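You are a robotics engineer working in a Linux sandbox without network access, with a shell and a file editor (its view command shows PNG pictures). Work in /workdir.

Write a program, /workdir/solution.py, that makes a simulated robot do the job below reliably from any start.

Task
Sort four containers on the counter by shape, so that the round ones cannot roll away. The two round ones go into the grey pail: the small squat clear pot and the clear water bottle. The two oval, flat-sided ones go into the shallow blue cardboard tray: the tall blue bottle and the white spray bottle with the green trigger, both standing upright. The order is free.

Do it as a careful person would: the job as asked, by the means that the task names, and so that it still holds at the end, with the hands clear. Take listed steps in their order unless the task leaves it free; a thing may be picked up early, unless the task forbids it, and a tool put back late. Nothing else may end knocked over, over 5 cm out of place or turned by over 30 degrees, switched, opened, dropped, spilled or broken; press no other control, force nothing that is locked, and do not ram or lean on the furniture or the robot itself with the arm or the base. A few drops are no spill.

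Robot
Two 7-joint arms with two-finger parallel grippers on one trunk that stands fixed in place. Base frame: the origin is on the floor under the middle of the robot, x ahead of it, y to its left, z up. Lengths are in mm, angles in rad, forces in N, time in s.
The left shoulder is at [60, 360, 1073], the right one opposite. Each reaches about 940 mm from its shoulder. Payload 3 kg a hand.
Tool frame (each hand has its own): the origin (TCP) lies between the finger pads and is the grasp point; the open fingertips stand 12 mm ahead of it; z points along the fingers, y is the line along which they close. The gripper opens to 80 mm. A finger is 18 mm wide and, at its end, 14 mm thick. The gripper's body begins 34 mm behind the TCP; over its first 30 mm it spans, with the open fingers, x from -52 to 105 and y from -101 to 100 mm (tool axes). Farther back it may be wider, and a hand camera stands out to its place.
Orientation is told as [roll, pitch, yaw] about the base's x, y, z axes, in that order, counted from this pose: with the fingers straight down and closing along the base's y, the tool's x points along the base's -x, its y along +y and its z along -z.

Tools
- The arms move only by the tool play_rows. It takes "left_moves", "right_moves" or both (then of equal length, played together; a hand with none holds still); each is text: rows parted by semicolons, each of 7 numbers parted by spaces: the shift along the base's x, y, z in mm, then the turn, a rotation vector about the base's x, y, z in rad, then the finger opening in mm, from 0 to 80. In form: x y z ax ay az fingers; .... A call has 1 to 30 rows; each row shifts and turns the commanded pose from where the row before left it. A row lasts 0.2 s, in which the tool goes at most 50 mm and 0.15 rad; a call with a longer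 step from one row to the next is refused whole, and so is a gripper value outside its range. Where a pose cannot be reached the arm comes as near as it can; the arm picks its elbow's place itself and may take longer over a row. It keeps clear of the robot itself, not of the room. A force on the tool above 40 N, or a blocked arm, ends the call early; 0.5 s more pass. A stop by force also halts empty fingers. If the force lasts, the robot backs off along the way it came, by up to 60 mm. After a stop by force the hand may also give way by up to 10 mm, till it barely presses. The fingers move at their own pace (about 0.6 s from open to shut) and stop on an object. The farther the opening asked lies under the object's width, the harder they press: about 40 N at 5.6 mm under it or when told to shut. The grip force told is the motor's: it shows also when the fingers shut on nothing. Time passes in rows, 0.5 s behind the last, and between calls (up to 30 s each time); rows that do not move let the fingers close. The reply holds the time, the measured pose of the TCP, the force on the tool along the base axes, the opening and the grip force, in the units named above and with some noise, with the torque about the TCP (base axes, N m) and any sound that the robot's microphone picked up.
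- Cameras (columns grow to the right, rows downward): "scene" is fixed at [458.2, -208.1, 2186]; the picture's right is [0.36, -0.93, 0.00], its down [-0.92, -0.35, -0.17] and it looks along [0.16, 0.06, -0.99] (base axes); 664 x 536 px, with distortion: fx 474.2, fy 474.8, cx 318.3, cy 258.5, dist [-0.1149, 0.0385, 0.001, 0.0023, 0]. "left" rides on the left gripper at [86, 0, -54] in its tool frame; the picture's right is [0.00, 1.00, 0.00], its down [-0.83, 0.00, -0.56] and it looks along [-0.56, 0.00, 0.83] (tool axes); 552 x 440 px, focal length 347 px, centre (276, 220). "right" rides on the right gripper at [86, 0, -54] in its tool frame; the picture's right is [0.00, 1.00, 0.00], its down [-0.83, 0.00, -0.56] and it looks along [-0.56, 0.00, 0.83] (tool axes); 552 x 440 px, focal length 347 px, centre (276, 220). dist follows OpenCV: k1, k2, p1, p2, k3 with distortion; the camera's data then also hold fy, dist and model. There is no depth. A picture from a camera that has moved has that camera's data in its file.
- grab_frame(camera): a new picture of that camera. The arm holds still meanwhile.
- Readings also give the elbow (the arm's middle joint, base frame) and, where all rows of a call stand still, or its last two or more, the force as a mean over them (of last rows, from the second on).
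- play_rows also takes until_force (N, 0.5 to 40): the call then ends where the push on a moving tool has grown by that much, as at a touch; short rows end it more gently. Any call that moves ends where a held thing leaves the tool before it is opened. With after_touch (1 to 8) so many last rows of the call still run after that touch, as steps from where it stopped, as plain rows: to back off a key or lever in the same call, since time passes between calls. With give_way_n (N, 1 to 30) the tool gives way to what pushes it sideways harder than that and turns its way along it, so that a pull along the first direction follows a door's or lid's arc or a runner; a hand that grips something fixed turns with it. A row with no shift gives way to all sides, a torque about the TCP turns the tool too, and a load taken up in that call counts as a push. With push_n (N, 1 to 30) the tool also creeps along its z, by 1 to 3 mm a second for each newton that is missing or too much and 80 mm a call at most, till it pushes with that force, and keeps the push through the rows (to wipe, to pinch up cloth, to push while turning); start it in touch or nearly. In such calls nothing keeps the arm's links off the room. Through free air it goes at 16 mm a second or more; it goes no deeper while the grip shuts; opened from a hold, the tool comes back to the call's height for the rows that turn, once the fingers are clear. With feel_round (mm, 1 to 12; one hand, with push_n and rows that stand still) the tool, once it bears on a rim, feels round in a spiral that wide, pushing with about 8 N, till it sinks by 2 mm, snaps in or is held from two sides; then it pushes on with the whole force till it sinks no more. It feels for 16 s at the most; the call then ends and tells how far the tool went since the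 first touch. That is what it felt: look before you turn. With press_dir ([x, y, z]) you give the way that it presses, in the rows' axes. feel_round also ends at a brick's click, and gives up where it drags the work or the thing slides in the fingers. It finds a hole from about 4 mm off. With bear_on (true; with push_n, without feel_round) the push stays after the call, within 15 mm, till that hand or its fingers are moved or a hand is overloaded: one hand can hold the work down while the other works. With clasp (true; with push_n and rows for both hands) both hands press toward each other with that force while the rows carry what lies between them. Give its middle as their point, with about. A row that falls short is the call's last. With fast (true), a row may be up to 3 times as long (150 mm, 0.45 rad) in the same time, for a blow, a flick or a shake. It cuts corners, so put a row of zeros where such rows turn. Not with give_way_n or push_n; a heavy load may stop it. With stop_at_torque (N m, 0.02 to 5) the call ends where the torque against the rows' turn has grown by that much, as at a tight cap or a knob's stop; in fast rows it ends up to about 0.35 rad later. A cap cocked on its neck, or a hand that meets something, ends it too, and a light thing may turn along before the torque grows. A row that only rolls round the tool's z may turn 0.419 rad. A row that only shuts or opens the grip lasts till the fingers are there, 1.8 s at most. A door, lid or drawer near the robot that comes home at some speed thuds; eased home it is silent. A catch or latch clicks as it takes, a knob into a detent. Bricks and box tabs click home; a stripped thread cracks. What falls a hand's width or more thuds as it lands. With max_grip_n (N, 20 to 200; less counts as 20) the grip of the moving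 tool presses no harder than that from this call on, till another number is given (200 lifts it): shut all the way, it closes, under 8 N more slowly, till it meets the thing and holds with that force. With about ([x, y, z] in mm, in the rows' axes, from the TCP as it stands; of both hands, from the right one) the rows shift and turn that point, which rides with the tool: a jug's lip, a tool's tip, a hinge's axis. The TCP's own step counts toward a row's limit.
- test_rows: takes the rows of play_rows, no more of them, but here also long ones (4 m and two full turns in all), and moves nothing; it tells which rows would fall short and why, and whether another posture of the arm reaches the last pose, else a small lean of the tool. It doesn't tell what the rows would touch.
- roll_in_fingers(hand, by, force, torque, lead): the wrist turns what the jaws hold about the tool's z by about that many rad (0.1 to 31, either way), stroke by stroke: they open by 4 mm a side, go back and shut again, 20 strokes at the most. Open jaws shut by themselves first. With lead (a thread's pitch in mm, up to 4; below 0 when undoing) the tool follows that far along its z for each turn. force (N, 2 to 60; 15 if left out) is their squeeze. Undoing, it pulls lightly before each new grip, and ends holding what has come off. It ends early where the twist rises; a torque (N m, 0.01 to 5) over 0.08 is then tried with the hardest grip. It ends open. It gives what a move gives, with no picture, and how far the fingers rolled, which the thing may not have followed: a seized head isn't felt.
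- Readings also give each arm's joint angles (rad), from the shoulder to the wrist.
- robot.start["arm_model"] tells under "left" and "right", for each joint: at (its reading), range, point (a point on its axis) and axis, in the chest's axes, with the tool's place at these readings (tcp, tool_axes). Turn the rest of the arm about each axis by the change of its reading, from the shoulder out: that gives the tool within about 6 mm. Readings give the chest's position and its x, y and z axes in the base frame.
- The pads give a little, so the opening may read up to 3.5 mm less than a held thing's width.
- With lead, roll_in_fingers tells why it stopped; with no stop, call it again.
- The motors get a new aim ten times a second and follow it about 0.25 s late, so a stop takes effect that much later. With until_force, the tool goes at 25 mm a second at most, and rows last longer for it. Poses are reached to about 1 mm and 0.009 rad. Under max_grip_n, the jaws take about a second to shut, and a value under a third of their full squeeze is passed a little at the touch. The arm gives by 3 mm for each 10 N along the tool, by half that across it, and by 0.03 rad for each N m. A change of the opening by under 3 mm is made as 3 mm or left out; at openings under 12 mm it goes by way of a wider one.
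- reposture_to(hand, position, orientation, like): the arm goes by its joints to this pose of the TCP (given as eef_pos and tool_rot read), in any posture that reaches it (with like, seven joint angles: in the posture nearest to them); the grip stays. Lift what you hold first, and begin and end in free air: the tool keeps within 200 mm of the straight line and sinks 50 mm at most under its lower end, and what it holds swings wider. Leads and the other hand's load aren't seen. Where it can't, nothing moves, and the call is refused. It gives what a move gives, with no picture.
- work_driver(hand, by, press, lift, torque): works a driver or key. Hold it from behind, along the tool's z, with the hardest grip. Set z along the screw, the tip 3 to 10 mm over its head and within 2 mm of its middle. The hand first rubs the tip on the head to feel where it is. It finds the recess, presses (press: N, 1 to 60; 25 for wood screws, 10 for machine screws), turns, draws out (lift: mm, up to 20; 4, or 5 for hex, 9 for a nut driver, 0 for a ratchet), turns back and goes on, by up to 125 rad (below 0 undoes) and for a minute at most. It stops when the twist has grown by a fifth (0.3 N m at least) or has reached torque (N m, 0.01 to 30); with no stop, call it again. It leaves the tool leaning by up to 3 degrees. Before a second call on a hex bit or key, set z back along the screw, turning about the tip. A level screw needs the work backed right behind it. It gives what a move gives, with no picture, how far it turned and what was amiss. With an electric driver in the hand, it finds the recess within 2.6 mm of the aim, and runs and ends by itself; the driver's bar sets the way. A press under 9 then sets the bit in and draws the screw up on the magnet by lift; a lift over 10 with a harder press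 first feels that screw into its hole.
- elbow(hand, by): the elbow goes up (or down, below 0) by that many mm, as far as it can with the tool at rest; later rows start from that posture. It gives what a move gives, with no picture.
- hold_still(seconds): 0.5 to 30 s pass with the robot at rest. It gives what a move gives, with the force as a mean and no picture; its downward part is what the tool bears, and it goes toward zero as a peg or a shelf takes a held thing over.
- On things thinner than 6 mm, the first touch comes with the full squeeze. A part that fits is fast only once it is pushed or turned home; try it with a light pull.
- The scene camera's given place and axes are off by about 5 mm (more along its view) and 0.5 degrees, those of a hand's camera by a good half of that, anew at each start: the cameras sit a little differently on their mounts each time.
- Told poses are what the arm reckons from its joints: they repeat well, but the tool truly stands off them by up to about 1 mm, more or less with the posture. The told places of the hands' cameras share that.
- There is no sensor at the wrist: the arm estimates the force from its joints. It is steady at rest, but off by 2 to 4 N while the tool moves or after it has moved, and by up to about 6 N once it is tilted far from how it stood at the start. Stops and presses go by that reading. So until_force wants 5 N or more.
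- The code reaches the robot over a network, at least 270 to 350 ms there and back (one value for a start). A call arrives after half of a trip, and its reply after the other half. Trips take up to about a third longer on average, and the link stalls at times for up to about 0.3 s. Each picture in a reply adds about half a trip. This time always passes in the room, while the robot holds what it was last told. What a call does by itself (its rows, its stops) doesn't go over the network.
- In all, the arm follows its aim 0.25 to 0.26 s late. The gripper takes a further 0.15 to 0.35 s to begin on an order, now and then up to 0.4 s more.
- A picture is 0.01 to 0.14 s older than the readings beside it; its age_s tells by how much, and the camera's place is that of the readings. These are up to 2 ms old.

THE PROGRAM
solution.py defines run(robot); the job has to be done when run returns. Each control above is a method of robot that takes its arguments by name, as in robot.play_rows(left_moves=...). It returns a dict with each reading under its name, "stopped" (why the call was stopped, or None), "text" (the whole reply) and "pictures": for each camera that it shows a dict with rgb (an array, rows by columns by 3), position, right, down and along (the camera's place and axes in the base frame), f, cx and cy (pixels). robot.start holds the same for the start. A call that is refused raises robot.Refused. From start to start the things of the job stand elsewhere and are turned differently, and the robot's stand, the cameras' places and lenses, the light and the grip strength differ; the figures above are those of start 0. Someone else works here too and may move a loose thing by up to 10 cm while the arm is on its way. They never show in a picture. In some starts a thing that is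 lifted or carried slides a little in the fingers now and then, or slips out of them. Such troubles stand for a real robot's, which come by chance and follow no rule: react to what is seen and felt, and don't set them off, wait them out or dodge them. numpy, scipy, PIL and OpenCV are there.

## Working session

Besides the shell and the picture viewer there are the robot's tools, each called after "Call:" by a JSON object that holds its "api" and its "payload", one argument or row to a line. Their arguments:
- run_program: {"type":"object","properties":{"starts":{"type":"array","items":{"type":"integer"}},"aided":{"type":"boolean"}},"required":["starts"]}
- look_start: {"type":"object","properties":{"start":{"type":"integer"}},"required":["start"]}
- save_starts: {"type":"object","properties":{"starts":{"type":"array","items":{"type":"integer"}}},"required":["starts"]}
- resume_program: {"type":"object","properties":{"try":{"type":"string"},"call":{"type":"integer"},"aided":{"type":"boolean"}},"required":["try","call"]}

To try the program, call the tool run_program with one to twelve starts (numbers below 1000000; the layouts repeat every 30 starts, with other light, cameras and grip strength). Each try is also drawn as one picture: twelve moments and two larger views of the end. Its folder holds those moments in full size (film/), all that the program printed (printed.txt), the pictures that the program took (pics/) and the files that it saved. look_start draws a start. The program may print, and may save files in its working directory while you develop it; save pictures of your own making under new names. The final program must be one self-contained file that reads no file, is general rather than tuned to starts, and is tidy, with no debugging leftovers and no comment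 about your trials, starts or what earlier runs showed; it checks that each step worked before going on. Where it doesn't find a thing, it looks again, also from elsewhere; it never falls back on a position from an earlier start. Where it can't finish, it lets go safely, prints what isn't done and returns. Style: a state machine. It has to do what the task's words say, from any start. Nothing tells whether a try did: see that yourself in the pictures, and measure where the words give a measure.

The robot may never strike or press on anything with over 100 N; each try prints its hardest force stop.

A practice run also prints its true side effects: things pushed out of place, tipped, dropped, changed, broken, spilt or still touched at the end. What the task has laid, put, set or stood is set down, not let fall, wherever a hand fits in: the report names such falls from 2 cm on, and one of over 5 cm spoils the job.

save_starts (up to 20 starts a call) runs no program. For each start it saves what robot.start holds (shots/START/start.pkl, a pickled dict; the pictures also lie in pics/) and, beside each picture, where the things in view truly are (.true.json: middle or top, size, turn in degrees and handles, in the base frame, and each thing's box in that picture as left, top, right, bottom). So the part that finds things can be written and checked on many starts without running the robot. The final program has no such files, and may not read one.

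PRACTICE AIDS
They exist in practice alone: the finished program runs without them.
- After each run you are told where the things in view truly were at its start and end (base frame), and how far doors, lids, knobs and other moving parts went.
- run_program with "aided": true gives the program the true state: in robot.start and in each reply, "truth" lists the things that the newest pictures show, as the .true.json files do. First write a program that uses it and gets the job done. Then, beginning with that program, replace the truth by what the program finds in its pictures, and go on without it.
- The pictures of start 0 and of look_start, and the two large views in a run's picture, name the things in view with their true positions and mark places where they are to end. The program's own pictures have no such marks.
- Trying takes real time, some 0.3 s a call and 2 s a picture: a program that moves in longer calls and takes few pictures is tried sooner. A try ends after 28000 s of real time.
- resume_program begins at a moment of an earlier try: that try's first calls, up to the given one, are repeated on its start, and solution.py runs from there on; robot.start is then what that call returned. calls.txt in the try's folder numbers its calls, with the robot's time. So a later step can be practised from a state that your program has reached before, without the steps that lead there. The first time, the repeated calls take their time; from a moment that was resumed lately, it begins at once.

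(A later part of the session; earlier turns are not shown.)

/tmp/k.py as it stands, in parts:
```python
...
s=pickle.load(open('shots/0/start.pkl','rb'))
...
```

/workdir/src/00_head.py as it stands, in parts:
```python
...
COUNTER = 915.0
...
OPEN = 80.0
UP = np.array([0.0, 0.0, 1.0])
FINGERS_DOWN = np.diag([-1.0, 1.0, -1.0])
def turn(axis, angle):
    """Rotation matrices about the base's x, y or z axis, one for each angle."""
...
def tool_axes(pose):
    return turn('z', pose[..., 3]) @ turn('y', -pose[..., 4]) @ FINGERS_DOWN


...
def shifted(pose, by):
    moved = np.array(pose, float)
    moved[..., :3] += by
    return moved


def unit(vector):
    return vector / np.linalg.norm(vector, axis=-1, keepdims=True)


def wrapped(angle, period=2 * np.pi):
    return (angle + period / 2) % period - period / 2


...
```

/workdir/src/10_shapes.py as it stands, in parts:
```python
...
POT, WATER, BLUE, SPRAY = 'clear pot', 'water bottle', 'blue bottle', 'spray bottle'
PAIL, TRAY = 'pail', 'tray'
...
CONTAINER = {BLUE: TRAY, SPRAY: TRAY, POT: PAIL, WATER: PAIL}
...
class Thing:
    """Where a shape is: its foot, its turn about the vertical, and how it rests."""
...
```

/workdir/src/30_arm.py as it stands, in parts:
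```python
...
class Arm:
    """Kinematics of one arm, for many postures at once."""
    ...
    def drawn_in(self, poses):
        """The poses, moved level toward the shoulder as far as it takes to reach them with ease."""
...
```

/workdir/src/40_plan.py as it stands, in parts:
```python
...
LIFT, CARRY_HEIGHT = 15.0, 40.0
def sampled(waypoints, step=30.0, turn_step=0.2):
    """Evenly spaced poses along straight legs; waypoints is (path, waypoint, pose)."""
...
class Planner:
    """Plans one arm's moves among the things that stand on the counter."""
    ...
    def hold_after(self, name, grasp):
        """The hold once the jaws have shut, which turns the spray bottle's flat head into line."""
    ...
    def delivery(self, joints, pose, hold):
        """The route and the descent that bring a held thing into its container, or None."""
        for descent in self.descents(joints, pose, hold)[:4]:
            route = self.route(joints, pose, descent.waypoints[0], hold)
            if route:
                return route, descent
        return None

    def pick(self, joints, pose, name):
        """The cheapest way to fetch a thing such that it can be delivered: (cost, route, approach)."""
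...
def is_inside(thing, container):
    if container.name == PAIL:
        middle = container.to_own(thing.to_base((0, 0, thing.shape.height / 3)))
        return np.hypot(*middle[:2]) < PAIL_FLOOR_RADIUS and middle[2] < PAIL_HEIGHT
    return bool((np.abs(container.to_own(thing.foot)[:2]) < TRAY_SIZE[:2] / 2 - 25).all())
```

```bash
cd /workdir && cat > dev/aided1.py <<'E'
NAMES={'spray bottle':SPRAY,'fabric softener':BLUE,'water bottle':WATER,'touch-up pot':POT,'paint pail':PAIL,'pail grey':PAIL,'painting set box':TRAY}
def things_of(items):
    out={}
    for t in items:
        n=NAMES.get(t['name'])
        if n is None: continue
        if n==TRAY and 'centre' in t: continue
        p=np.array(t.get('centre',t.get('top')),float); yaw=np.radians(t['yaw'])
        z=t['foot_top_z'][0] if 'foot_top_z' in t else COUNTER
        foot=np.array([p[0],p[1],z])
        if n==SPRAY:
            yaw=wrapped(yaw+np.pi); foot[:2]-=3*np.array([np.cos(yaw),np.sin(yaw)])
        if n==TRAY: yaw=wrapped(yaw,np.pi); foot[2]=COUNTER
        out[n]=Thing(n,foot,yaw,turn('y',np.radians(t.get('tilt',0))) if t.get('tilt',0)>5 else np.eye(3))
    return out
class Body:
    def __init__(s,robot):
        s.robot=robot; s.last=robot.start; s.arms={x:Arm(x,robot.start) for x in('left','right')}
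        s.yaw={x:0. for x in s.arms}; s.opening={x:OPEN for x in s.arms}; s.things={}; s.note(robot.start,'start')
    def note(s,o,why):
        for n,t in things_of(o.get('truth',[])).items():
            old=s.things.get(n)
            if old is not None and (np.linalg.norm(old.foot-t.foot)>3 or abs(wrapped(old.yaw-t.yaw))>0.1 or old.upright!=t.upright):
                print('   truth',why,n,np.round(old.foot),'->',np.round(t.foot),round(np.degrees(t.yaw)),'tilt',round(np.degrees(np.arccos(t.rest[2,2]))))
            s.things[n]=t
    def axes(s,h): return Rotation.from_euler('xyz',s.last[h+'_tool_rot']).as_matrix()@FINGERS_DOWN
    def joints(s,h): return np.array(s.last[h+'_joint angles'])
    def pose(s,h):
        R=s.axes(h); yaw=s.yaw[h]+wrapped(np.arctan2(-R[0,1],R[1,1])-s.yaw[h]); z=turn('z',-yaw)@R[:,2]
        return np.array([*s.last[h+'_eef_pos'],yaw,np.arctan2(z[0],-z[2])])
    def move(s,h,waypoints,step=40,why='',**kw):
        poses=sampled(np.array([[s.pose(h),*waypoints]]),step,0.11*min(1,step/30))[0]
        for i in range(0,len(poses),30):
            part=poses[i:i+30]
            P=np.vstack([s.last[h+'_eef_pos'],part[:,:3]]); R=np.concatenate([s.axes(h)[None],tool_axes(part)])
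            w=Rotation.from_matrix(R[1:]@np.swapaxes(R[:-1],1,2)).as_rotvec()
            rows=np.c_[np.diff(P,axis=0),w,np.full(len(part),s.opening[h])]
            s.last=s.robot.play_rows(**{h+'_moves':';'.join(' '.join('%.4f'%v for v in r) for r in rows)},**kw)
            s.yaw[h]=part[np.argmin(np.linalg.norm(part[:,:3]-s.last[h+'_eef_pos'],axis=1)) if s.last['stopped'] else -1,3]
            l=s.last
            print(why,h,'t',l['t'],np.round(s.pose(h),2),'err',np.round(s.pose(h)-part[-1],2),'q',l[h+'_joint angles'],'F',l[h+'_force'],'open',l[h+'_opening'],l[h+'_finger_force'],l['stopped'] or '',l.get('heard',''))
            s.note(s.last,why)
            if s.last['stopped']: return False
        return True
    def grip(s,h,o,**kw):
        s.opening[h]=o; s.last=l=s.robot.play_rows(**{h+'_moves':'0 0 0 0 0 0 %g'%o},**kw)
        print('grip',h,o,l[h+'_opening'],l[h+'_finger_force'],l['stopped'] or '',l.get('heard','')); s.note(l,'grip')
    def look(s,c): s.note(s.robot.grab_frame(camera=c),'look '+c)
def run(robot):
    b=Body(robot)
    for h,a in b.arms.items(): b.move(h,[a.home],why='home')
    b.look('left'); b.look('right'); b.look('scene')
    for name in (BLUE,SPRAY,POT,WATER):
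      h='left' if CONTAINER[name]==PAIL else 'right'; arm=b.arms[h]
      for attempt in range(3):
        print('=====',name,np.round(b.things[name].foot))
        if not b.things[name].upright or is_inside(b.things[name],b.things[CONTAINER[name]]): break
        P=Planner(arm,dict(b.things)); r=P.pick(b.joints(h),b.pose(h),name)
        if r is None: print('no plan'); break
        _,route,ap=r
        b.move(h,route.waypoints[1:],why='to hover'); b.look(h)
        if np.linalg.norm(b.things[name].foot-P.things[name].foot)>4: print('MOVED'); continue
        b.move(h,ap.waypoints[1:],15,why='approach'); b.look(h)
        if np.linalg.norm(b.things[name].foot-P.things[name].foot)>4: print('MOVED LATE'); b.move(h,ap.waypoints[::-1],15); continue
        b.grip(h,0,max_grip_n={POT:20,WATER:40}.get(name,70))
        hold=P.hold_after(name,b.pose(h))
        ok=b.move(h,[shifted(ap.end,LIFT*UP)],8,why='lift')
        P=Planner(arm,dict(b.things)); d=P.delivery(b.joints(h),b.pose(h),hold)
        if d is None: print('no delivery'); return
        rt,de=d; print('pred q',np.round(rt.joints,2))
        for w in rt.waypoints[1:]:
            if ok and np.abs(w-b.pose(h)).max()>2: ok=b.move(h,[w],20,why='carry')
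        b.look(h); b.look('scene')
        if ok:
            if np.linalg.norm(b.things[CONTAINER[name]].foot-P.things[CONTAINER[name]].foot)>4:
                print('CONTAINER MOVED'); P=Planner(arm,dict(b.things)); rt,de=P.delivery(b.joints(h),b.pose(h),hold); b.move(h,rt.waypoints[1:],20,why='carry2')
            if name==POT: b.move(h,[de.end],12,why='lower')
            else:
                b.move(h,[shifted(de.end,25*UP)],15,why='lower')
                b.move(h,[shifted(de.end,-45*UP)],3,why='touch',until_force=5)
        b.grip(h,OPEN)
        p=b.pose(h); back=unit(UP*0.6-tool_axes(p)[:,2])
        b.move(h,[shifted(p,35*back),arm.drawn_in(shifted(p,95*back))],20,why='retreat'); b.look(h)
        rt=Planner(arm,dict(b.things)).route(b.joints(h),b.pose(h),arm.home)
        if rt is None: print('no way home'); return
        b.move(h,rt.waypoints[1:],why='home'); b.look(h); b.look('scene')
E
cat src/00_head.py src/10_shapes.py src/30_arm.py src/40_plan.py dev/aided1.py > solution.py
```

```text
(no output)
```

Call:
{"api": "run_program", "payload": {
  "starts": [0,1,2,3],
  "aided": true
}}

```text
start 0: the program ran to its end; ended at 142 s after 84 calls; force stops 0; side effects: none; picture: runs/005_start0/film.png
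truly, at the start (base frame, mm): spray bottle middle [948.0, -264.0, 1050.0], turned 59.0 degrees; painting set box top [705.0, -600.0, 918.0], turned -169.0 degrees; fabric softener middle [777.0, -322.0, 1046.0], turned -163.0 degrees; touch-up pot middle [618.0, -39.0, 925.0], turned -170.0 degrees; pail grey top [715.0, 210.0, 919.0], turned -12.0 degrees; water bottle middle [771.0, -20.0, 1021.0], turned 99.0 degrees; lid middle [771.0, -20.0, 1125.0], turned 99.0 degrees; lid middle [777.0, -322.0, 1163.0], turned -163.0 degrees; paint pail middle [715.0, 210.0, 998.0], turned -12.0 degrees
truly, at the end (base frame, mm): spray bottle middle [581.0, -626.0, 1087.0], turned 18.0 degrees; painting set box top [705.0, -600.0, 918.0], turned -169.0 degrees; fabric softener middle [763.0, -586.0, 1083.0], turned -155.0 degrees; water bottle middle [712.0, 215.0, 1045.0], turned 99.0 degrees; spray bottle trigger middle [546.0, -637.0, 1177.0], turned to -0.0 degrees (shut 0.0, open 20.0); lid middle [712.0, 215.0, 1148.0], turned 99.0 degrees
truly, parts that move: spray bottle trigger turns from 0 (shut) to 20 (open) degrees: -0 at the start, -0 to -0 on the way, -0 at the end; dishwasher rinse button slides from 0 (shut) to 3 (open) mm: -0 at the start, -0 to -0 on the way, -0 at the end; peninsula top drawer slides from 0 (shut) to 400 (open) mm: 0 at the start, 0 to 0 on the way, 0 at the end; dishwasher start button slides from 0 (shut) to 3 (open) mm: -0 at the start, -0 to -0 on the way, -0 at the end
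48, 1.185, -0.171, 0.927, 0.201] F [-1.0, 1.1, -6.7] open 31.5 40.0  
   truth lift water bottle [771. -20. 915.] -> [771. -21. 929.] 99 tilt 0
pred q [ 0.1   0.12  0.1   1.43  0.06  1.17 -0.18]
carry left t 120.2 [ 7.7080e+02 -2.0000e+01  1.1628e+03 -3.8000e-01  4.4000e-01] err [0.  0.3 0.  0.  0. ] q [0.401, 0.606, 0.15, 1.114, -0.168, 0.995, 0.194] F [-1.1, 0.3, -6.0] open 31.5 40.0  
   truth carry water bottle [771. -21. 929.] -> [771. -21. 955.] 99 tilt 0
carry left t 121.6 [ 7.4330e+02  2.9600e+01  1.1626e+03 -3.8000e-01  4.4000e-01] err [-0.55 -0.1  -0.2  -0.    0.  ] q [0.328, 0.403, 0.159, 1.433, -0.126, 0.874, 0.145] F [-1.3, 0.9, -6.3] open 31.5 39.7  
   truth carry water bottle [771. -21. 955.] -> [743.  29. 954.] 99 tilt 0
carry left t 124.2 [ 7.322e+02  3.630e+01  1.318e+03 -3.700e-01  4.400e-01] err [ 1.03  0.32  0.2   0.01 -0.  ] q [0.361, 0.475, 0.161, 0.913, -0.131, 1.326, 0.124] F [-0.3, 0.6, -6.4] open 31.5 39.9  
   truth carry water bottle [743.  29. 954.] -> [ 732.   36. 1110.] 99 tilt 0
carry left t 127.0 [ 7.1170e+02  2.1700e+02  1.3188e+03 -3.7000e-01  4.4000e-01] err [-0.5 -0.2  1.   0.  -0. ] q [0.112, 0.119, 0.094, 1.428, 0.061, 1.166, -0.178] F [-0.2, 0.1, -4.7] open 31.5 40.2  
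   truth carry water bottle [ 732.   36. 1110.] -> [ 711.  217. 1111.] 99 tilt 0
lower left t 130.7 [ 7.122e+02  2.171e+02  1.171e+03 -3.800e-01  4.400e-01] err [ 0.   -0.1  -0.8  -0.01  0.01] q [0.108, 0.096, 0.098, 1.836, 0.098, 0.778, -0.229] F [-0.7, 1.3, -7.1] open 31.5 40.5  
   truth lower water bottle [ 712.  217. 1110.] -> [712. 216. 963.] 99 tilt 0
touch left t 133.7 [ 7.1170e+02  2.1710e+02  1.1462e+03 -3.7000e-01  4.4000e-01] err [-0.5 -0.1 44.4 -0.  -0. ] q [0.11, 0.11, 0.098, 1.88, 0.089, 0.723, -0.222] F [-0.9, -0.1, -3.8] open 31.5 40.3 stopped in row 11 (left hand): the force on the tool changed by as much as was asked; the commanded pose now lies on the row's line, as far along as the tool got 
   truth touch water bottle [712. 216. 963.] -> [712. 216. 938.] 99 tilt 0
grip left 80.0 80.1 0.1  
retreat left t 137.1 [ 6.8750e+02  2.2630e+02  1.2371e+03 -3.7000e-01  4.3000e-01] err [-0.59 -0.04 -0.44 -0.   -0.  ] q [0.101, 0.002, 0.093, 1.78, 0.098, 0.935, -0.218] F [-2.1, 1.0, -1.7] open 80.1 0.2  
home left t 141.0 [ 3.693e+02  4.007e+02  1.360e+03 -1.000e-02  1.000e-02] err [-0.7   0.7   0.   -0.01  0.01] q [-0.047, -0.637, -0.047, 1.911, -0.026, 1.859, -0.098] F [0.2, -0.8, -1.7] open 80.1 0.1  
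===== water bottle [712. 215. 938.]

start 1: the program ran to its end; ended at 140 s after 84 calls; force stops 0; side effects: none; picture: runs/005_start1/film.png
truly, at the start (base frame, mm): spray bottle middle [817.0, -336.0, 1050.0], turned -173.0 degrees; painting set box top [705.0, -550.0, 918.0], turned -169.0 degrees; fabric softener middle [594.0, -245.0, 1046.0], turned -120.0 degrees; touch-up pot middle [613.0, 97.0, 925.0], turned -64.0 degrees; pail grey top [638.0, 346.0, 919.0], turned 134.0 degrees; water bottle middle [759.0, 78.0, 1021.0], turned 96.0 degrees; lid middle [594.0, -245.0, 1163.0], turned -120.0 degrees; lid middle [759.0, 78.0, 1125.0], turned 96.0 degrees; paint pail middle [638.0, 346.0, 998.0], turned 134.0 degrees
truly, at the end (base frame, mm): spray bottle middle [592.0, -573.0, 1087.0], turned -173.0 degrees; painting set box top [705.0, -550.0, 918.0], turned -169.0 degrees; fabric softener middle [787.0, -535.0, 1083.0], turned -119.0 degrees; water bottle middle [637.0, 341.0, 1045.0], turned 101.0 degrees; lid middle [637.0, 341.0, 1148.0], turned 101.0 degrees
truly, parts that move: spray bottle trigger turns from 0 (shut) to 20 (open) degrees: -0 at the start, -0 to -0 on the way, -0 at the end; peninsula top drawer slides from 0 (shut) to 400 (open) mm: 0 at the start, 0 to 0 on the way, 0 at the end; wall anchor case lid turns from 0 (shut) to 120 (open) degrees: -0 at the start, -0 to -0 on the way, -0 at the end
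133, 1.342, 0.169] F [1.3, -0.1, -4.7] open 31.7 34.3  
   truth lift water bottle [759.  78. 915.] -> [759.  78. 929.] 96 tilt 0
pred q [-0.06  0.02  0.09  1.45  0.02  1.54 -0.14]
carry left t 118.5 [ 7.5910e+02  7.8900e+01  1.1622e+03 -2.7000e-01  1.4000e-01] err [ 0.3  0.9  0.5 -0.   0. ] q [0.279, 0.637, 0.185, 0.955, -0.134, 1.424, 0.164] F [-0.2, -0.5, -4.1] open 31.7 34.5  
   truth carry water bottle [759.  78. 929.] -> [760.  79. 955.] 96 tilt 0
carry left t 120.9 [ 7.4870e+02  2.2720e+02  1.1608e+03 -2.2000e-01  1.4000e-01] err [-0.32 -0.8  -0.9  -0.    0.  ] q [0.075, 0.38, 0.145, 1.361, -0.051, 1.264, -0.002] F [0.0, -0.9, -3.9] open 31.7 34.5  
   truth carry water bottle [760.  79. 955.] -> [749. 227. 954.] 99 tilt 0
carry left t 123.5 [ 7.1090e+02  2.3490e+02  1.3168e+03 -2.2000e-01  1.4000e-01] err [ 0.13 -0.38  0.1  -0.    0.  ] q [0.093, 0.386, 0.147, 0.937, -0.052, 1.682, -0.005] F [0.4, -0.4, -3.7] open 31.7 33.6  
   truth carry water bottle [749. 227. 954.] -> [ 711.  235. 1110.] 99 tilt 0
carry left t 125.7 [ 6.3620e+02  3.4320e+02  1.3178e+03 -1.7000e-01  1.4000e-01] err [-0.32  0.45  1.1   0.    0.  ] q [-0.045, 0.014, 0.07, 1.45, 0.017, 1.536, -0.141] F [-0.1, -1.0, -5.0] open 31.7 34.2  
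   truth carry water bottle [ 711.  235. 1110.] -> [ 637.  343. 1111.] 102 tilt 0
lower left t 129.4 [ 6.3690e+02  3.4270e+02  1.1696e+03 -1.7000e-01  1.3000e-01] err [ 0.38 -0.05 -1.1  -0.01 -0.  ] q [-0.042, -0.038, 0.068, 1.894, 0.016, 1.152, -0.155] F [0.1, -0.1, -5.2] open 31.7 34.0  
   truth lower water bottle [ 637.  343. 1111.] -> [637. 344. 962.] 101 tilt 0
touch left t 132.4 [ 6.3680e+02  3.4270e+02  1.1454e+03 -1.7000e-01  1.3000e-01] err [ 0.28 -0.05 44.7  -0.   -0.  ] q [-0.044, -0.03, 0.065, 1.946, 0.031, 1.093, -0.161] F [0.4, -1.1, -1.4] open 31.7 33.8 stopped in row 11 (left hand): the force on the tool changed by as much as was asked; the commanded pose now lies on the row's line, as far along as the tool got 
   truth touch water bottle [637. 344. 962.] -> [637. 342. 938.] 101 tilt 0
grip left 80.0 79.6 0.0  
retreat left t 135.8 [ 6.2840e+02  3.4420e+02  1.2404e+03 -1.7000e-01  1.4000e-01] err [-0.55  0.14  0.24 -0.   -0.  ] q [-0.042, -0.063, 0.063, 1.744, 0.019, 1.326, -0.154] F [-0.3, -0.2, -0.3] open 79.6 0.0  
home left t 139.3 [ 370.   400.1 1358.7    0.     0. ] err [ 0.   0.1 -1.3  0.   0. ] q [-0.103, -0.632, -0.017, 1.911, -0.005, 1.862, -0.117] F [0.5, -0.6, 1.2] open 79.6 0.1  
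===== water bottle [637. 341. 938.]

start 2: the program ran to its end; ended at 140 s after 84 calls; force stops 0; side effects: none; picture: runs/005_start2/film.png
truly, at the start (base frame, mm): spray bottle middle [929.0, -276.0, 1050.0], turned -160.0 degrees; painting set box top [655.0, -600.0, 918.0], turned -169.0 degrees; fabric softener middle [541.0, -334.0, 1046.0], turned -87.0 degrees; touch-up pot middle [668.0, 49.0, 925.0], turned -11.0 degrees; water bottle middle [550.0, 12.0, 1021.0], turned -153.0 degrees; lid middle [550.0, 12.0, 1125.0], turned -153.0 degrees; lid middle [541.0, -334.0, 1163.0], turned -87.0 degrees; paint pail middle [571.0, 297.0, 998.0], turned 141.0 degrees
truly, at the end (base frame, mm): spray bottle middle [535.0, -624.0, 1087.0], turned -164.0 degrees; painting set box top [655.0, -600.0, 918.0], turned -169.0 degrees; fabric softener middle [732.0, -584.0, 1083.0], turned -97.0 degrees; touch-up pot middle [605.0, 265.0, 949.0], turned -7.0 degrees; water bottle middle [559.0, 331.0, 1061.0], turned -138.0 degrees; lid middle [524.0, 373.0, 1148.0], turned -138.0 degrees; spray bottle trigger middle [570.0, -614.0, 1177.0], turned to -0.0 degrees (shut 0.0, open 20.0); lid middle [732.0, -584.0, 1200.0], turned -97.0 degrees; paint pail middle [572.0, 299.0, 998.0], turned 143.0 degrees
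truly, parts that move: spray bottle trigger turns from 0 (shut) to 20 (open) degrees: -0 at the start, -0 to -0 on the way, -0 at the end; peninsula top drawer slides from 0 (shut) to 400 (open) mm: 0 at the start, 0 to 0 on the way, 0 at the end
 open 31.2 24.2  
   truth carry water bottle [549.  12. 930.] -> [549.  12. 954.] -153 tilt 0
carry left t 122.1 [ 5.3250e+02  1.6190e+02  1.1627e+03 -5.2000e-01  0.0000e+00] err [ 0.38 -0.3   0.5   0.    0.  ] q [0.105, -0.164, 0.272, 2.011, 0.047, 1.286, -0.154] F [1.5, -2.0, -4.9] open 31.2 24.2  
   truth carry water bottle [549.  12. 954.] -> [532. 162. 955.] -154 tilt 0
carry left t 124.5 [ 5.322e+02  1.622e+02  1.317e+03 -5.100e-01 -0.000e+00] err [ 0.08  0.   -0.2   0.   -0.  ] q [0.106, -0.096, 0.269, 1.541, 0.026, 1.693, -0.138] F [-0.4, 2.0, -5.8] open 31.2 24.3  
   truth carry water bottle [532. 162. 955.] -> [ 532.  162. 1110.] -154 tilt 0
carry left t 126.9 [ 5.7630e+02  2.9470e+02  1.3173e+03 -5.2000e-01 -0.0000e+00] err [-0.29  0.01  0.1   0.01 -0.  ] q [-0.005, -0.066, 0.126, 1.51, 0.003, 1.696, -0.403] F [-2.2, -0.5, -5.0] open 31.2 24.1  
   truth carry water bottle [ 532.  162. 1110.] -> [ 576.  295. 1110.] -155 tilt 0
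lower left t 130.8 [ 5.7760e+02  2.9420e+02  1.1797e+03 -5.3000e-01  2.0000e-02] err [ 1.01e+00 -4.90e-01  2.05e+01 -0.00e+00  2.00e-02] q [0.0, -0.141, 0.12, 1.957, 0.007, 1.304, -0.41] F [-1.6, 2.1, 34.4] open 26.8 23.8  
   truth lower clear pot [576. 295. 907.] -> [577. 298. 909.] 22 tilt 79
   truth lower water bottle [ 576.  295. 1110.] -> [577. 297. 981.] -158 tilt 0
touch left t 132.1 [ 5.7900e+02  2.9460e+02  1.1802e+03 -5.3000e-01  2.0000e-02] err [ 2.380e+00 -7.000e-02  8.808e+01 -0.000e+00  2.000e-02] q [0.0, -0.138, 0.119, 1.951, 0.012, 1.309, -0.415] F [-2.4, 0.5, 0.1] open 26.8 24.5 stopped in row 3 (left hand): the force on the tool changed by as much as was asked; the commanded pose now lies on the row's line, as far along as the tool got 
grip left 80.0 80.0 0.0  
   truth grip clear pot [578. 298. 910.] -> [604. 270. 912.] -43 tilt 72
   truth grip water bottle [579. 297. 982.] -> [561. 329. 958.] -142 tilt 34
retreat left t 136.1 [ 5.7810e+02  2.9540e+02  1.2741e+03 -5.3000e-01  2.0000e-02] err [-0.08  0.62 -1.5  -0.    0.  ] q [0.0, -0.113, 0.112, 1.681, 0.021, 1.557, -0.421] F [-1.6, 1.0, -0.6] open 80.0 0.1  
   truth retreat clear pot [604. 270. 912.] -> [605. 265. 910.] -7 tilt 79
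   truth retreat water bottle [561. 329. 958.] -> [559. 331. 953.] -138 tilt 32
home left t 139.2 [ 3.6940e+02  4.0010e+02  1.3598e+03  1.0000e-02 -0.0000e+00] err [-0.6   0.1  -0.2   0.01 -0.  ] q [-0.14, -0.63, 0.003, 1.908, 0.007, 1.866, -0.129] F [0.3, 0.3, -1.9] open 80.0 0.0  
===== water bottle [559. 331. 953.]

start 3: the program ran to its end; ended at 146 s after 83 calls; force stops 0; side effects: none; picture: runs/005_start3/film.png
truly, at the start (base frame, mm): spray bottle middle [872.0, -372.0, 1050.0], turned -5.0 degrees; painting set box top [755.0, -600.0, 918.0], turned -169.0 degrees; fabric softener middle [718.0, -384.0, 1046.0], turned -11.0 degrees; touch-up pot middle [693.0, -168.0, 925.0], turned -88.0 degrees; pail grey top [764.0, 185.0, 919.0], turned 61.0 degrees; water bottle middle [710.0, 11.0, 1021.0], turned -23.0 degrees; lid middle [718.0, -384.0, 1163.0], turned -11.0 degrees; lid middle [710.0, 11.0, 1125.0], turned -23.0 degrees; spray bottle trigger middle [836.0, -369.0, 1140.0], turned to -0.0 degrees (shut 0.0, open 20.0)
truly, at the end (base frame, mm): spray bottle middle [635.0, -623.0, 1087.0], turned -11.0 degrees; painting set box top [755.0, -600.0, 918.0], turned -169.0 degrees; fabric softener middle [853.0, -581.0, 1083.0], turned -12.0 degrees; touch-up pot middle [786.0, 193.0, 929.0], turned -89.0 degrees; pail grey top [764.0, 185.0, 919.0], turned 61.0 degrees; water bottle middle [786.0, 193.0, 1045.0], turned -23.0 degrees; spray bottle trigger middle [599.0, -616.0, 1177.0], turned to -0.0 degrees (shut 0.0, open 20.0)
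truly, parts that move: spray bottle trigger turns from 0 (shut) to 20 (open) degrees: -0 at the start, -0 to -0 on the way, -0 at the end; dishwasher rinse button slides from 0 (shut) to 3 (open) mm: -0 at the start, -0 to -0 on the way, -0 at the end; dishwasher start button slides from 0 (shut) to 3 (open) mm: -0 at the start, -0 to -0 on the way, -0 at the end; dishwasher cancel button slides from 0 (shut) to 3 (open) mm: -0 at the start, -0 to -0 on the way, -0 at the end; peninsula top drawer slides from 0 (shut) to 400 (open) mm: 0 at the start, 0 to 0 on the way, 0 at the end
183, 1.581, -0.164, 0.796, 0.213] F [-2.1, -1.6, -4.7] open 31.6 22.2  
   truth lift water bottle [710.  10. 915.] -> [710.  10. 929.] -23 tilt 0
pred q [ 0.11  0.47  0.16  0.92 -0.01  1.32 -0.15]
carry left t 124.0 [ 7.1010e+02  1.1000e+01  1.2169e+03 -3.8000e-01  4.4000e-01] err [-0.2  0.4 -0.7 -0.   0. ] q [0.344, 0.33, 0.194, 1.401, -0.138, 0.988, 0.187] F [0.2, 0.7, -6.3] open 31.6 22.1  
   truth carry water bottle [710.  10. 929.] -> [ 709.   10. 1009.] -23 tilt 0
carry left t 125.0 [ 7.1820e+02  1.1200e+01  1.2186e+03 -3.8000e-01  4.4000e-01] err [ 0.26  0.6   1.   -0.    0.  ] q [0.344, 0.358, 0.192, 1.358, -0.14, 1.002, 0.18] F [-1.2, -2.1, -5.2] open 31.6 21.5  
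   truth carry water bottle [ 709.   10. 1009.] -> [ 718.   10. 1011.] -23 tilt 0
carry left t 126.8 [ 7.1700e+02  1.0100e+01  1.3166e+03 -3.7000e-01  4.3000e-01] err [-0.38 -0.81 -1.    0.01 -0.  ] q [0.387, 0.468, 0.188, 0.929, -0.162, 1.325, 0.171] F [-1.4, -0.8, -3.7] open 31.6 22.0  
   truth carry water bottle [ 718.   10. 1011.] -> [ 717.   10. 1109.] -22 tilt 0
carry left t 129.7 [ 7.8650e+02  1.9240e+02  1.3176e+03 -3.9000e-01  4.4000e-01] err [ 0.8 -0.2  0.  -0.  -0. ] q [0.112, 0.476, 0.157, 0.911, -0.003, 1.328, -0.155] F [-1.4, -1.8, -5.1] open 31.6 22.3  
   truth carry water bottle [ 717.   10. 1109.] -> [ 786.  191. 1110.] -23 tilt 0
lower left t 133.4 [ 7.8500e+02  1.9370e+02  1.1721e+03 -3.9000e-01  4.4000e-01] err [-0.7  1.1  0.5 -0.   0. ] q [0.08, 0.351, 0.157, 1.482, 0.028, 0.883, -0.185] F [-1.4, 0.8, -4.3] open 31.6 21.9  
   truth lower water bottle [ 786.  192. 1110.] -> [785. 192. 964.] -23 tilt 0
touch left t 136.5 [ 7.852e+02  1.936e+02  1.146e+03 -3.800e-01  4.400e-01] err [-0.5  1.  44.4  0.   0. ] q [0.086, 0.358, 0.154, 1.539, 0.017, 0.815, -0.176] F [-0.5, -1.6, -1.6] open 31.6 21.8 stopped in row 12 (left hand): the force on the tool changed by as much as was asked; the commanded pose now lies on the row's line, as far along as the tool got 
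   truth touch water bottle [785. 192. 964.] -> [785. 193. 938.] -23 tilt 0
grip left 80.0 79.6 0.0  
retreat left t 140.2 [ 7.6100e+02  2.0250e+02  1.2378e+03 -3.8000e-01  4.4000e-01] err [-0.52 -0.75  0.06  0.    0.  ] q [0.073, 0.26, 0.155, 1.447, 0.031, 1.004, -0.18] F [-0.5, 0.0, 0.4] open 79.6 0.2  
home left t 144.5 [ 369.6  400.9 1359.8   -0.     0. ] err [-0.4  0.9 -0.2 -0.   0. ] q [-0.082, -0.632, -0.031, 1.909, -0.01, 1.861, -0.113] F [0.2, -2.2, 0.2] open 79.6 0.0  
===== water bottle [786. 193. 938.]
```

```bash
cd /workdir; ls; ls src dev runs; cat src/00_head.py src/10_shapes.py src/30_arm.py
```

```text
dev
pics
runs
shots
solution.py
src
start0
view
dev:
_pt.py
aided1.py
base.py
ex1.py
ex2.py
ex3.py
kin.py
mont.py
mp.py
plan_test.py
rect.py
t2.py
truth.py
world.py

runs:
002_start0
003_start19
004_start17
005_start0
005_start1
005_start2
005_start3

src:
00_head.py
10_shapes.py
30_arm.py
40_plan.py
"""Sort four containers by shape: the round ones into the pail, the oval ones into the tray.

Things are found by fitting their shapes to the pictures, moves are planned against those shapes,
and a state machine runs the job and checks every step. Lengths are in mm, angles in rad.
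A tool pose is (x, y, z, yaw, pitch), so the fingers always close along a level line.
"""
import itertools
from dataclasses import dataclass, field, replace

import cv2
import numpy as np
from scipy import ndimage
from scipy.optimize import minimize
from scipy.spatial import cKDTree
from scipy.spatial.transform import Rotation

COUNTER = 915.0
PAIL_HEIGHT, PAIL_FLOOR, PAIL_FLOOR_RADIUS = 165.0, 4.0, 65.0
TRAY_SIZE, TRAY_FLOOR = np.array([406.0, 221.0, 68.0]), 37.0
OPEN = 80.0
UP = np.array([0.0, 0.0, 1.0])
FINGERS_DOWN = np.diag([-1.0, 1.0, -1.0])


def turn(axis, angle):
    """Rotation matrices about the base's x, y or z axis, one for each angle."""
    angle = np.asarray(angle, float)
    i, j = {'x': (1, 2), 'y': (2, 0), 'z': (0, 1)}[axis]
    matrix = np.broadcast_to(np.eye(3), angle.shape + (3, 3)).copy()
    matrix[..., i, i] = matrix[..., j, j] = np.cos(angle)
    matrix[..., j, i] = np.sin(angle)
    matrix[..., i, j] = -np.sin(angle)
    return matrix


def tool_axes(pose):
    return turn('z', pose[..., 3]) @ turn('y', -pose[..., 4]) @ FINGERS_DOWN


def carried(points, pose):
    """Points of the tool frame in the base frame, for each pose."""
    return points @ np.swapaxes(tool_axes(pose), -1, -2) + pose[..., None, :3]


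def shifted(pose, by):
    moved = np.array(pose, float)
    moved[..., :3] += by
    return moved


def unit(vector):
    return vector / np.linalg.norm(vector, axis=-1, keepdims=True)


def wrapped(angle, period=2 * np.pi):
    return (angle + period / 2) % period - period / 2


def combinations(*values):
    return np.array(list(itertools.product(*values)), float)


# ---------------------------------------------------------------- shapes

def ring(z, half_x, half_y=None, count=20):
    angle = np.arange(count) * 2 * np.pi / count
    return np.c_[half_x * np.cos(angle), (half_y or half_x) * np.sin(angle), np.full(count, z)]


def column(colour, *profile):
    """Convex slices of a body whose profile is given as (z, radius) or (z, half x, half y)."""
    return [(colour, np.stack([ring(*low), ring(*high)]))
            for low, high in zip(profile, profile[1:])]


def plate(colour, thickness, *outline):
    """A flat convex part, given by its outline in x and z."""
    return [(colour, np.array([[(x, side * thickness / 2, z) for x, z in outline]
                               for side in (-1, 1)], float))]


def walls(colour, length, width, height):
    corners = np.array([(1, 1), (-1, 1), (-1, -1), (1, -1)]) * (length / 2, width / 2)
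    return [(colour, np.array([np.c_[corners, np.full(4, z)] for z in (0, height)]))]


def mantle(loops, spacing=4.0):
    """Points all over the mantle between two closed loops."""
    points = []
    for index in range(loops.shape[1]):
        corners = loops[:, [index - 1, index]]
        across = np.linalg.norm(corners[:, 1] - corners[:, 0], axis=1).max()
        along = np.linalg.norm(corners[1] - corners[0], axis=1).max()
        edges = np.linspace(corners[:, 0], corners[:, 1], int(across / spacing) + 1, endpoint=False)
        points.append(np.linspace(edges[:, 0], edges[:, 1], int(along / spacing) + 2).reshape(-1, 3))
    return np.vstack(points)


def thinned(points, spacing):
    return points[np.unique(np.round(points / spacing), axis=0, return_index=True)[1]]


class Shape:
    """A rigid thing made of convex parts. Its origin is the middle of its foot."""

    def __init__(self, parts, hollow=False):
        self.parts = parts
        points = [mantle(loops) for _, loops in parts]
        if not hollow:
            top = parts[-1][1][1]
            points.append(mantle(np.stack([top, np.broadcast_to(top.mean(axis=0), top.shape)])))
        self.surface = thinned(np.vstack(points), 4.0)
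        self.coarse = thinned(self.surface, 24.0)
        self.height = self.surface[:, 2].max()


POT, WATER, BLUE, SPRAY = 'clear pot', 'water bottle', 'blue bottle', 'spray bottle'
PAIL, TRAY = 'pail', 'tray'
SHAPES = {
    POT: Shape(column('pale', (0, 27), (17, 30), (20, 33))),
    WATER: Shape(column('clear', (0, 32), (135, 32), (185, 15), (198, 14))
                 + column('blue', (198, 16), (216, 16))),
    BLUE: Shape(column('blue', (0, 55, 32), (55, 56, 33), (95, 50, 29), (145, 56, 33), (174, 55, 32),
                       (200, 38, 26), (225, 22, 22), (231, 22, 22))
                + column('blue', (231, 25), (266, 25))),
    SPRAY: Shape(column('white', (0, 52, 29), (95, 52, 29), (140, 32, 21), (178, 14, 14), (205, 14, 14))
                 + column('green', (205, 16), (224, 16)) + column('green', (224, 11), (236, 11))
                 + plate('green', 12, (32, 242), (41, 243), (46, 222), (44, 197), (39, 197))
                 + plate('green', 15, (45, 250), (58, 250), (58, 265), (45, 265))
                 + plate('white', 25, (-38, 224), (-33, 223), (-16, 235), (-29, 258))
                 + plate('white', 25, (-16, 235), (12, 236), (45, 246), (45, 269), (-22, 266), (-29, 258))),
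    PAIL: Shape(column('dark', (0, 68), (160, 81), (PAIL_HEIGHT, 84)), hollow=True),
    TRAY: Shape(walls('brown', *TRAY_SIZE), hollow=True),
}
CONTAINER = {BLUE: TRAY, SPRAY: TRAY, POT: PAIL, WATER: PAIL}


@dataclass(frozen=True)
class Thing:
    """Where a shape is: its foot, its turn about the vertical, and how it rests."""
    name: str
    foot: np.ndarray
    yaw: float = 0.0
    rest: np.ndarray = field(default_factory=lambda: np.eye(3))

    @property
    def shape(self):
        return SHAPES[self.name]

    @property
    def axes(self):
        return turn('z', self.yaw) @ self.rest

    @property
    def upright(self):
        return self.rest[2, 2] > 0.95

    def to_base(self, points):
        return np.asarray(points, float) @ self.axes.T + self.foot

    def to_own(self, points):
        return (points - self.foot) @ self.axes


# ---------------------------------------------------------------- arms

def hand_spheres(opening):
    """Spheres (x, y, z, radius) in the tool frame that cover the hand and its camera."""
    spheres = [(x, y, -45, 11) for x in (-11, 11) for y in np.linspace(-90, 90, 13)]
    spheres += [(0, y, -62, 25) for y in np.linspace(-78, 78, 5)]
    spheres += [(0, y, -85, 31) for y in np.linspace(-72, 72, 5)]
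    spheres += [(-42, 0, -66, 24), (89, 0, -68, 23), (55, 0, -88, 10),
                (0, 0, -135, 48), (0, 0, -180, 48), (0, 0, -225, 50)]
    for side in (-1, 1):
        spheres += [(0, side * (opening / 2 + out), z, radius)
                    for out, z, radius in ((8, 2, 9), (12, -14, 11), (17, -27, 12))]
        spheres.append((0, side * 65, -135, 33))
    return np.array(spheres, float)


# (back along the forearm, inward along the wrist's axis, radius)
FOREARM_SPHERES = np.array([(0, -5, 53), (0, 40, 53), (0, 80, 53), (85, 85, 42), (165, 65, 48),
                            (240, 0, 60), (310, 0, 60), (384, 0, 65)], float)


class Arm:
    """Kinematics of one arm, for many postures at once."""

    def __init__(self, side, start):
        model = start['arm_model'][side]
        chest, frame = np.array(start['chest position']), np.array(start['chest axes'])
        self.side, self.sign = side, 1 if side == 'left' else -1
        self.zero = np.array(model['at'])
        self.low, self.high = np.array(model['range']).T
        self.points = np.array(model['point']) @ frame + chest
        self.axes = unit(np.array(model['axis']) @ frame)
        self.tcp = np.array(model['tcp']) @ frame + chest
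        self.tool = (np.array(model['tool_axes']) @ frame).T
        self.cross = np.cross(np.eye(3), self.axes[:, None])
        self.shoulder = self.points[0]
        self.home = np.array([370.0, self.sign * 400.0, 1360.0, 0.0, 0.0])

    def forward(self, joints):
        """The TCP, the tool's axes, and each joint's point and axis."""
        rotation, shift = np.broadcast_to(np.eye(3), (len(joints), 3, 3)), 0.0
        points, axes = [], []
        for point, axis, cross, angle in zip(self.points, self.axes, self.cross, (joints - self.zero).T):
            points.append(rotation @ point + shift)
            axes.append(rotation @ axis)
            angle = angle[:, None, None]
            rotation = rotation @ (np.eye(3) + np.sin(angle) * cross + (1 - np.cos(angle)) * (cross @ cross))
            shift = points[-1] - rotation @ point
        return rotation @ self.tcp + shift, rotation @ self.tool, np.stack(points, 1), np.stack(axes, 1)

    def follow(self, joints, paths):
        """Follow paths (path, step, pose) with the least joint motion.

        Returns the joints at every step and each path's room to the limits of reach, in rad.
        """
        joints = np.broadcast_to(joints, (len(paths), 7))
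        lever, course, worst = 200.0, [], 0.0
        for poses in np.swapaxes(paths, 0, 1):
            aim = tool_axes(poses)
            for _ in range(3):
                tcp, tool, points, axes = self.forward(joints)
                twist = np.cross(tool, aim, axis=1).sum(axis=2) / 2
                error = np.c_[poses[:, :3] - tcp, lever * twist]
                jacobian = np.concatenate([np.cross(axes, tcp[:, None] - points), lever * axes], axis=2)
                normal = np.swapaxes(jacobian, 1, 2) @ jacobian + 25.0 * np.eye(6)
                step = (jacobian @ np.linalg.solve(normal, error[..., None]))[..., 0]
                joints = joints + np.clip(step, -0.4, 0.4)
            worst = np.maximum(worst, np.linalg.norm(error, axis=1))
            course.append(joints)
        course = np.stack(course, 1)
        low = np.maximum(self.low, [-9, -9, -9, 0.47, -9, -0.3, -9])
        high = np.minimum(self.high, [9, 9, 9, 2.9, 9, 2.9, 9])
        room = np.minimum(course - low, high - course).min(axis=(1, 2))
        return course, np.where(worst < 2.0, room, -1.0)

    def spheres(self, joints, opening):
        """Middles (posture, sphere, xyz) and radii of spheres that cover hand and forearm."""
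        tcp, tool, points, axes = self.forward(joints)
        hand = hand_spheres(opening)
        wrist, back, across = points[:, 5], axes[:, 4], -self.sign * axes[:, 5]
        back = back * np.sign(((points[:, 3] - wrist) * back).sum(axis=1, keepdims=True))
        forearm = wrist[:, None] + FOREARM_SPHERES[:, :2] @ np.stack([back, across], 1)
        middles = np.concatenate([hand[:, :3] @ np.swapaxes(tool, 1, 2) + tcp[:, None], forearm], axis=1)
        return middles, np.r_[hand[:, 3], FOREARM_SPHERES[:, 2]]

    def heading(self, point):
        """Direction from the shoulder to a point."""
        return np.arctan2(point[..., 1] - self.shoulder[1], point[..., 0] - self.shoulder[0])

    def drawn_in(self, poses):
        """The poses, moved level toward the shoulder as far as it takes to reach them with ease."""
        poses = np.array(poses, float)
        fingers = tool_axes(poses)[..., 2]
        for _ in range(4):
            flange = poses[..., :3] - 207 * fingers - self.shoulder
            aside = unit(flange - fingers * (flange * fingers).sum(axis=-1, keepdims=True))
            excess = np.linalg.norm(flange - 88 * aside, axis=-1, keepdims=True) - 700
            poses[..., :2] -= np.maximum(excess, 0) * unit(flange[..., :2])
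        return poses

    def yaws(self, point, step):
        """The tool yaws that the last joint allows above a point."""
        return self.heading(point) - self.sign * np.arange(-1.95, 3.5, step)
```

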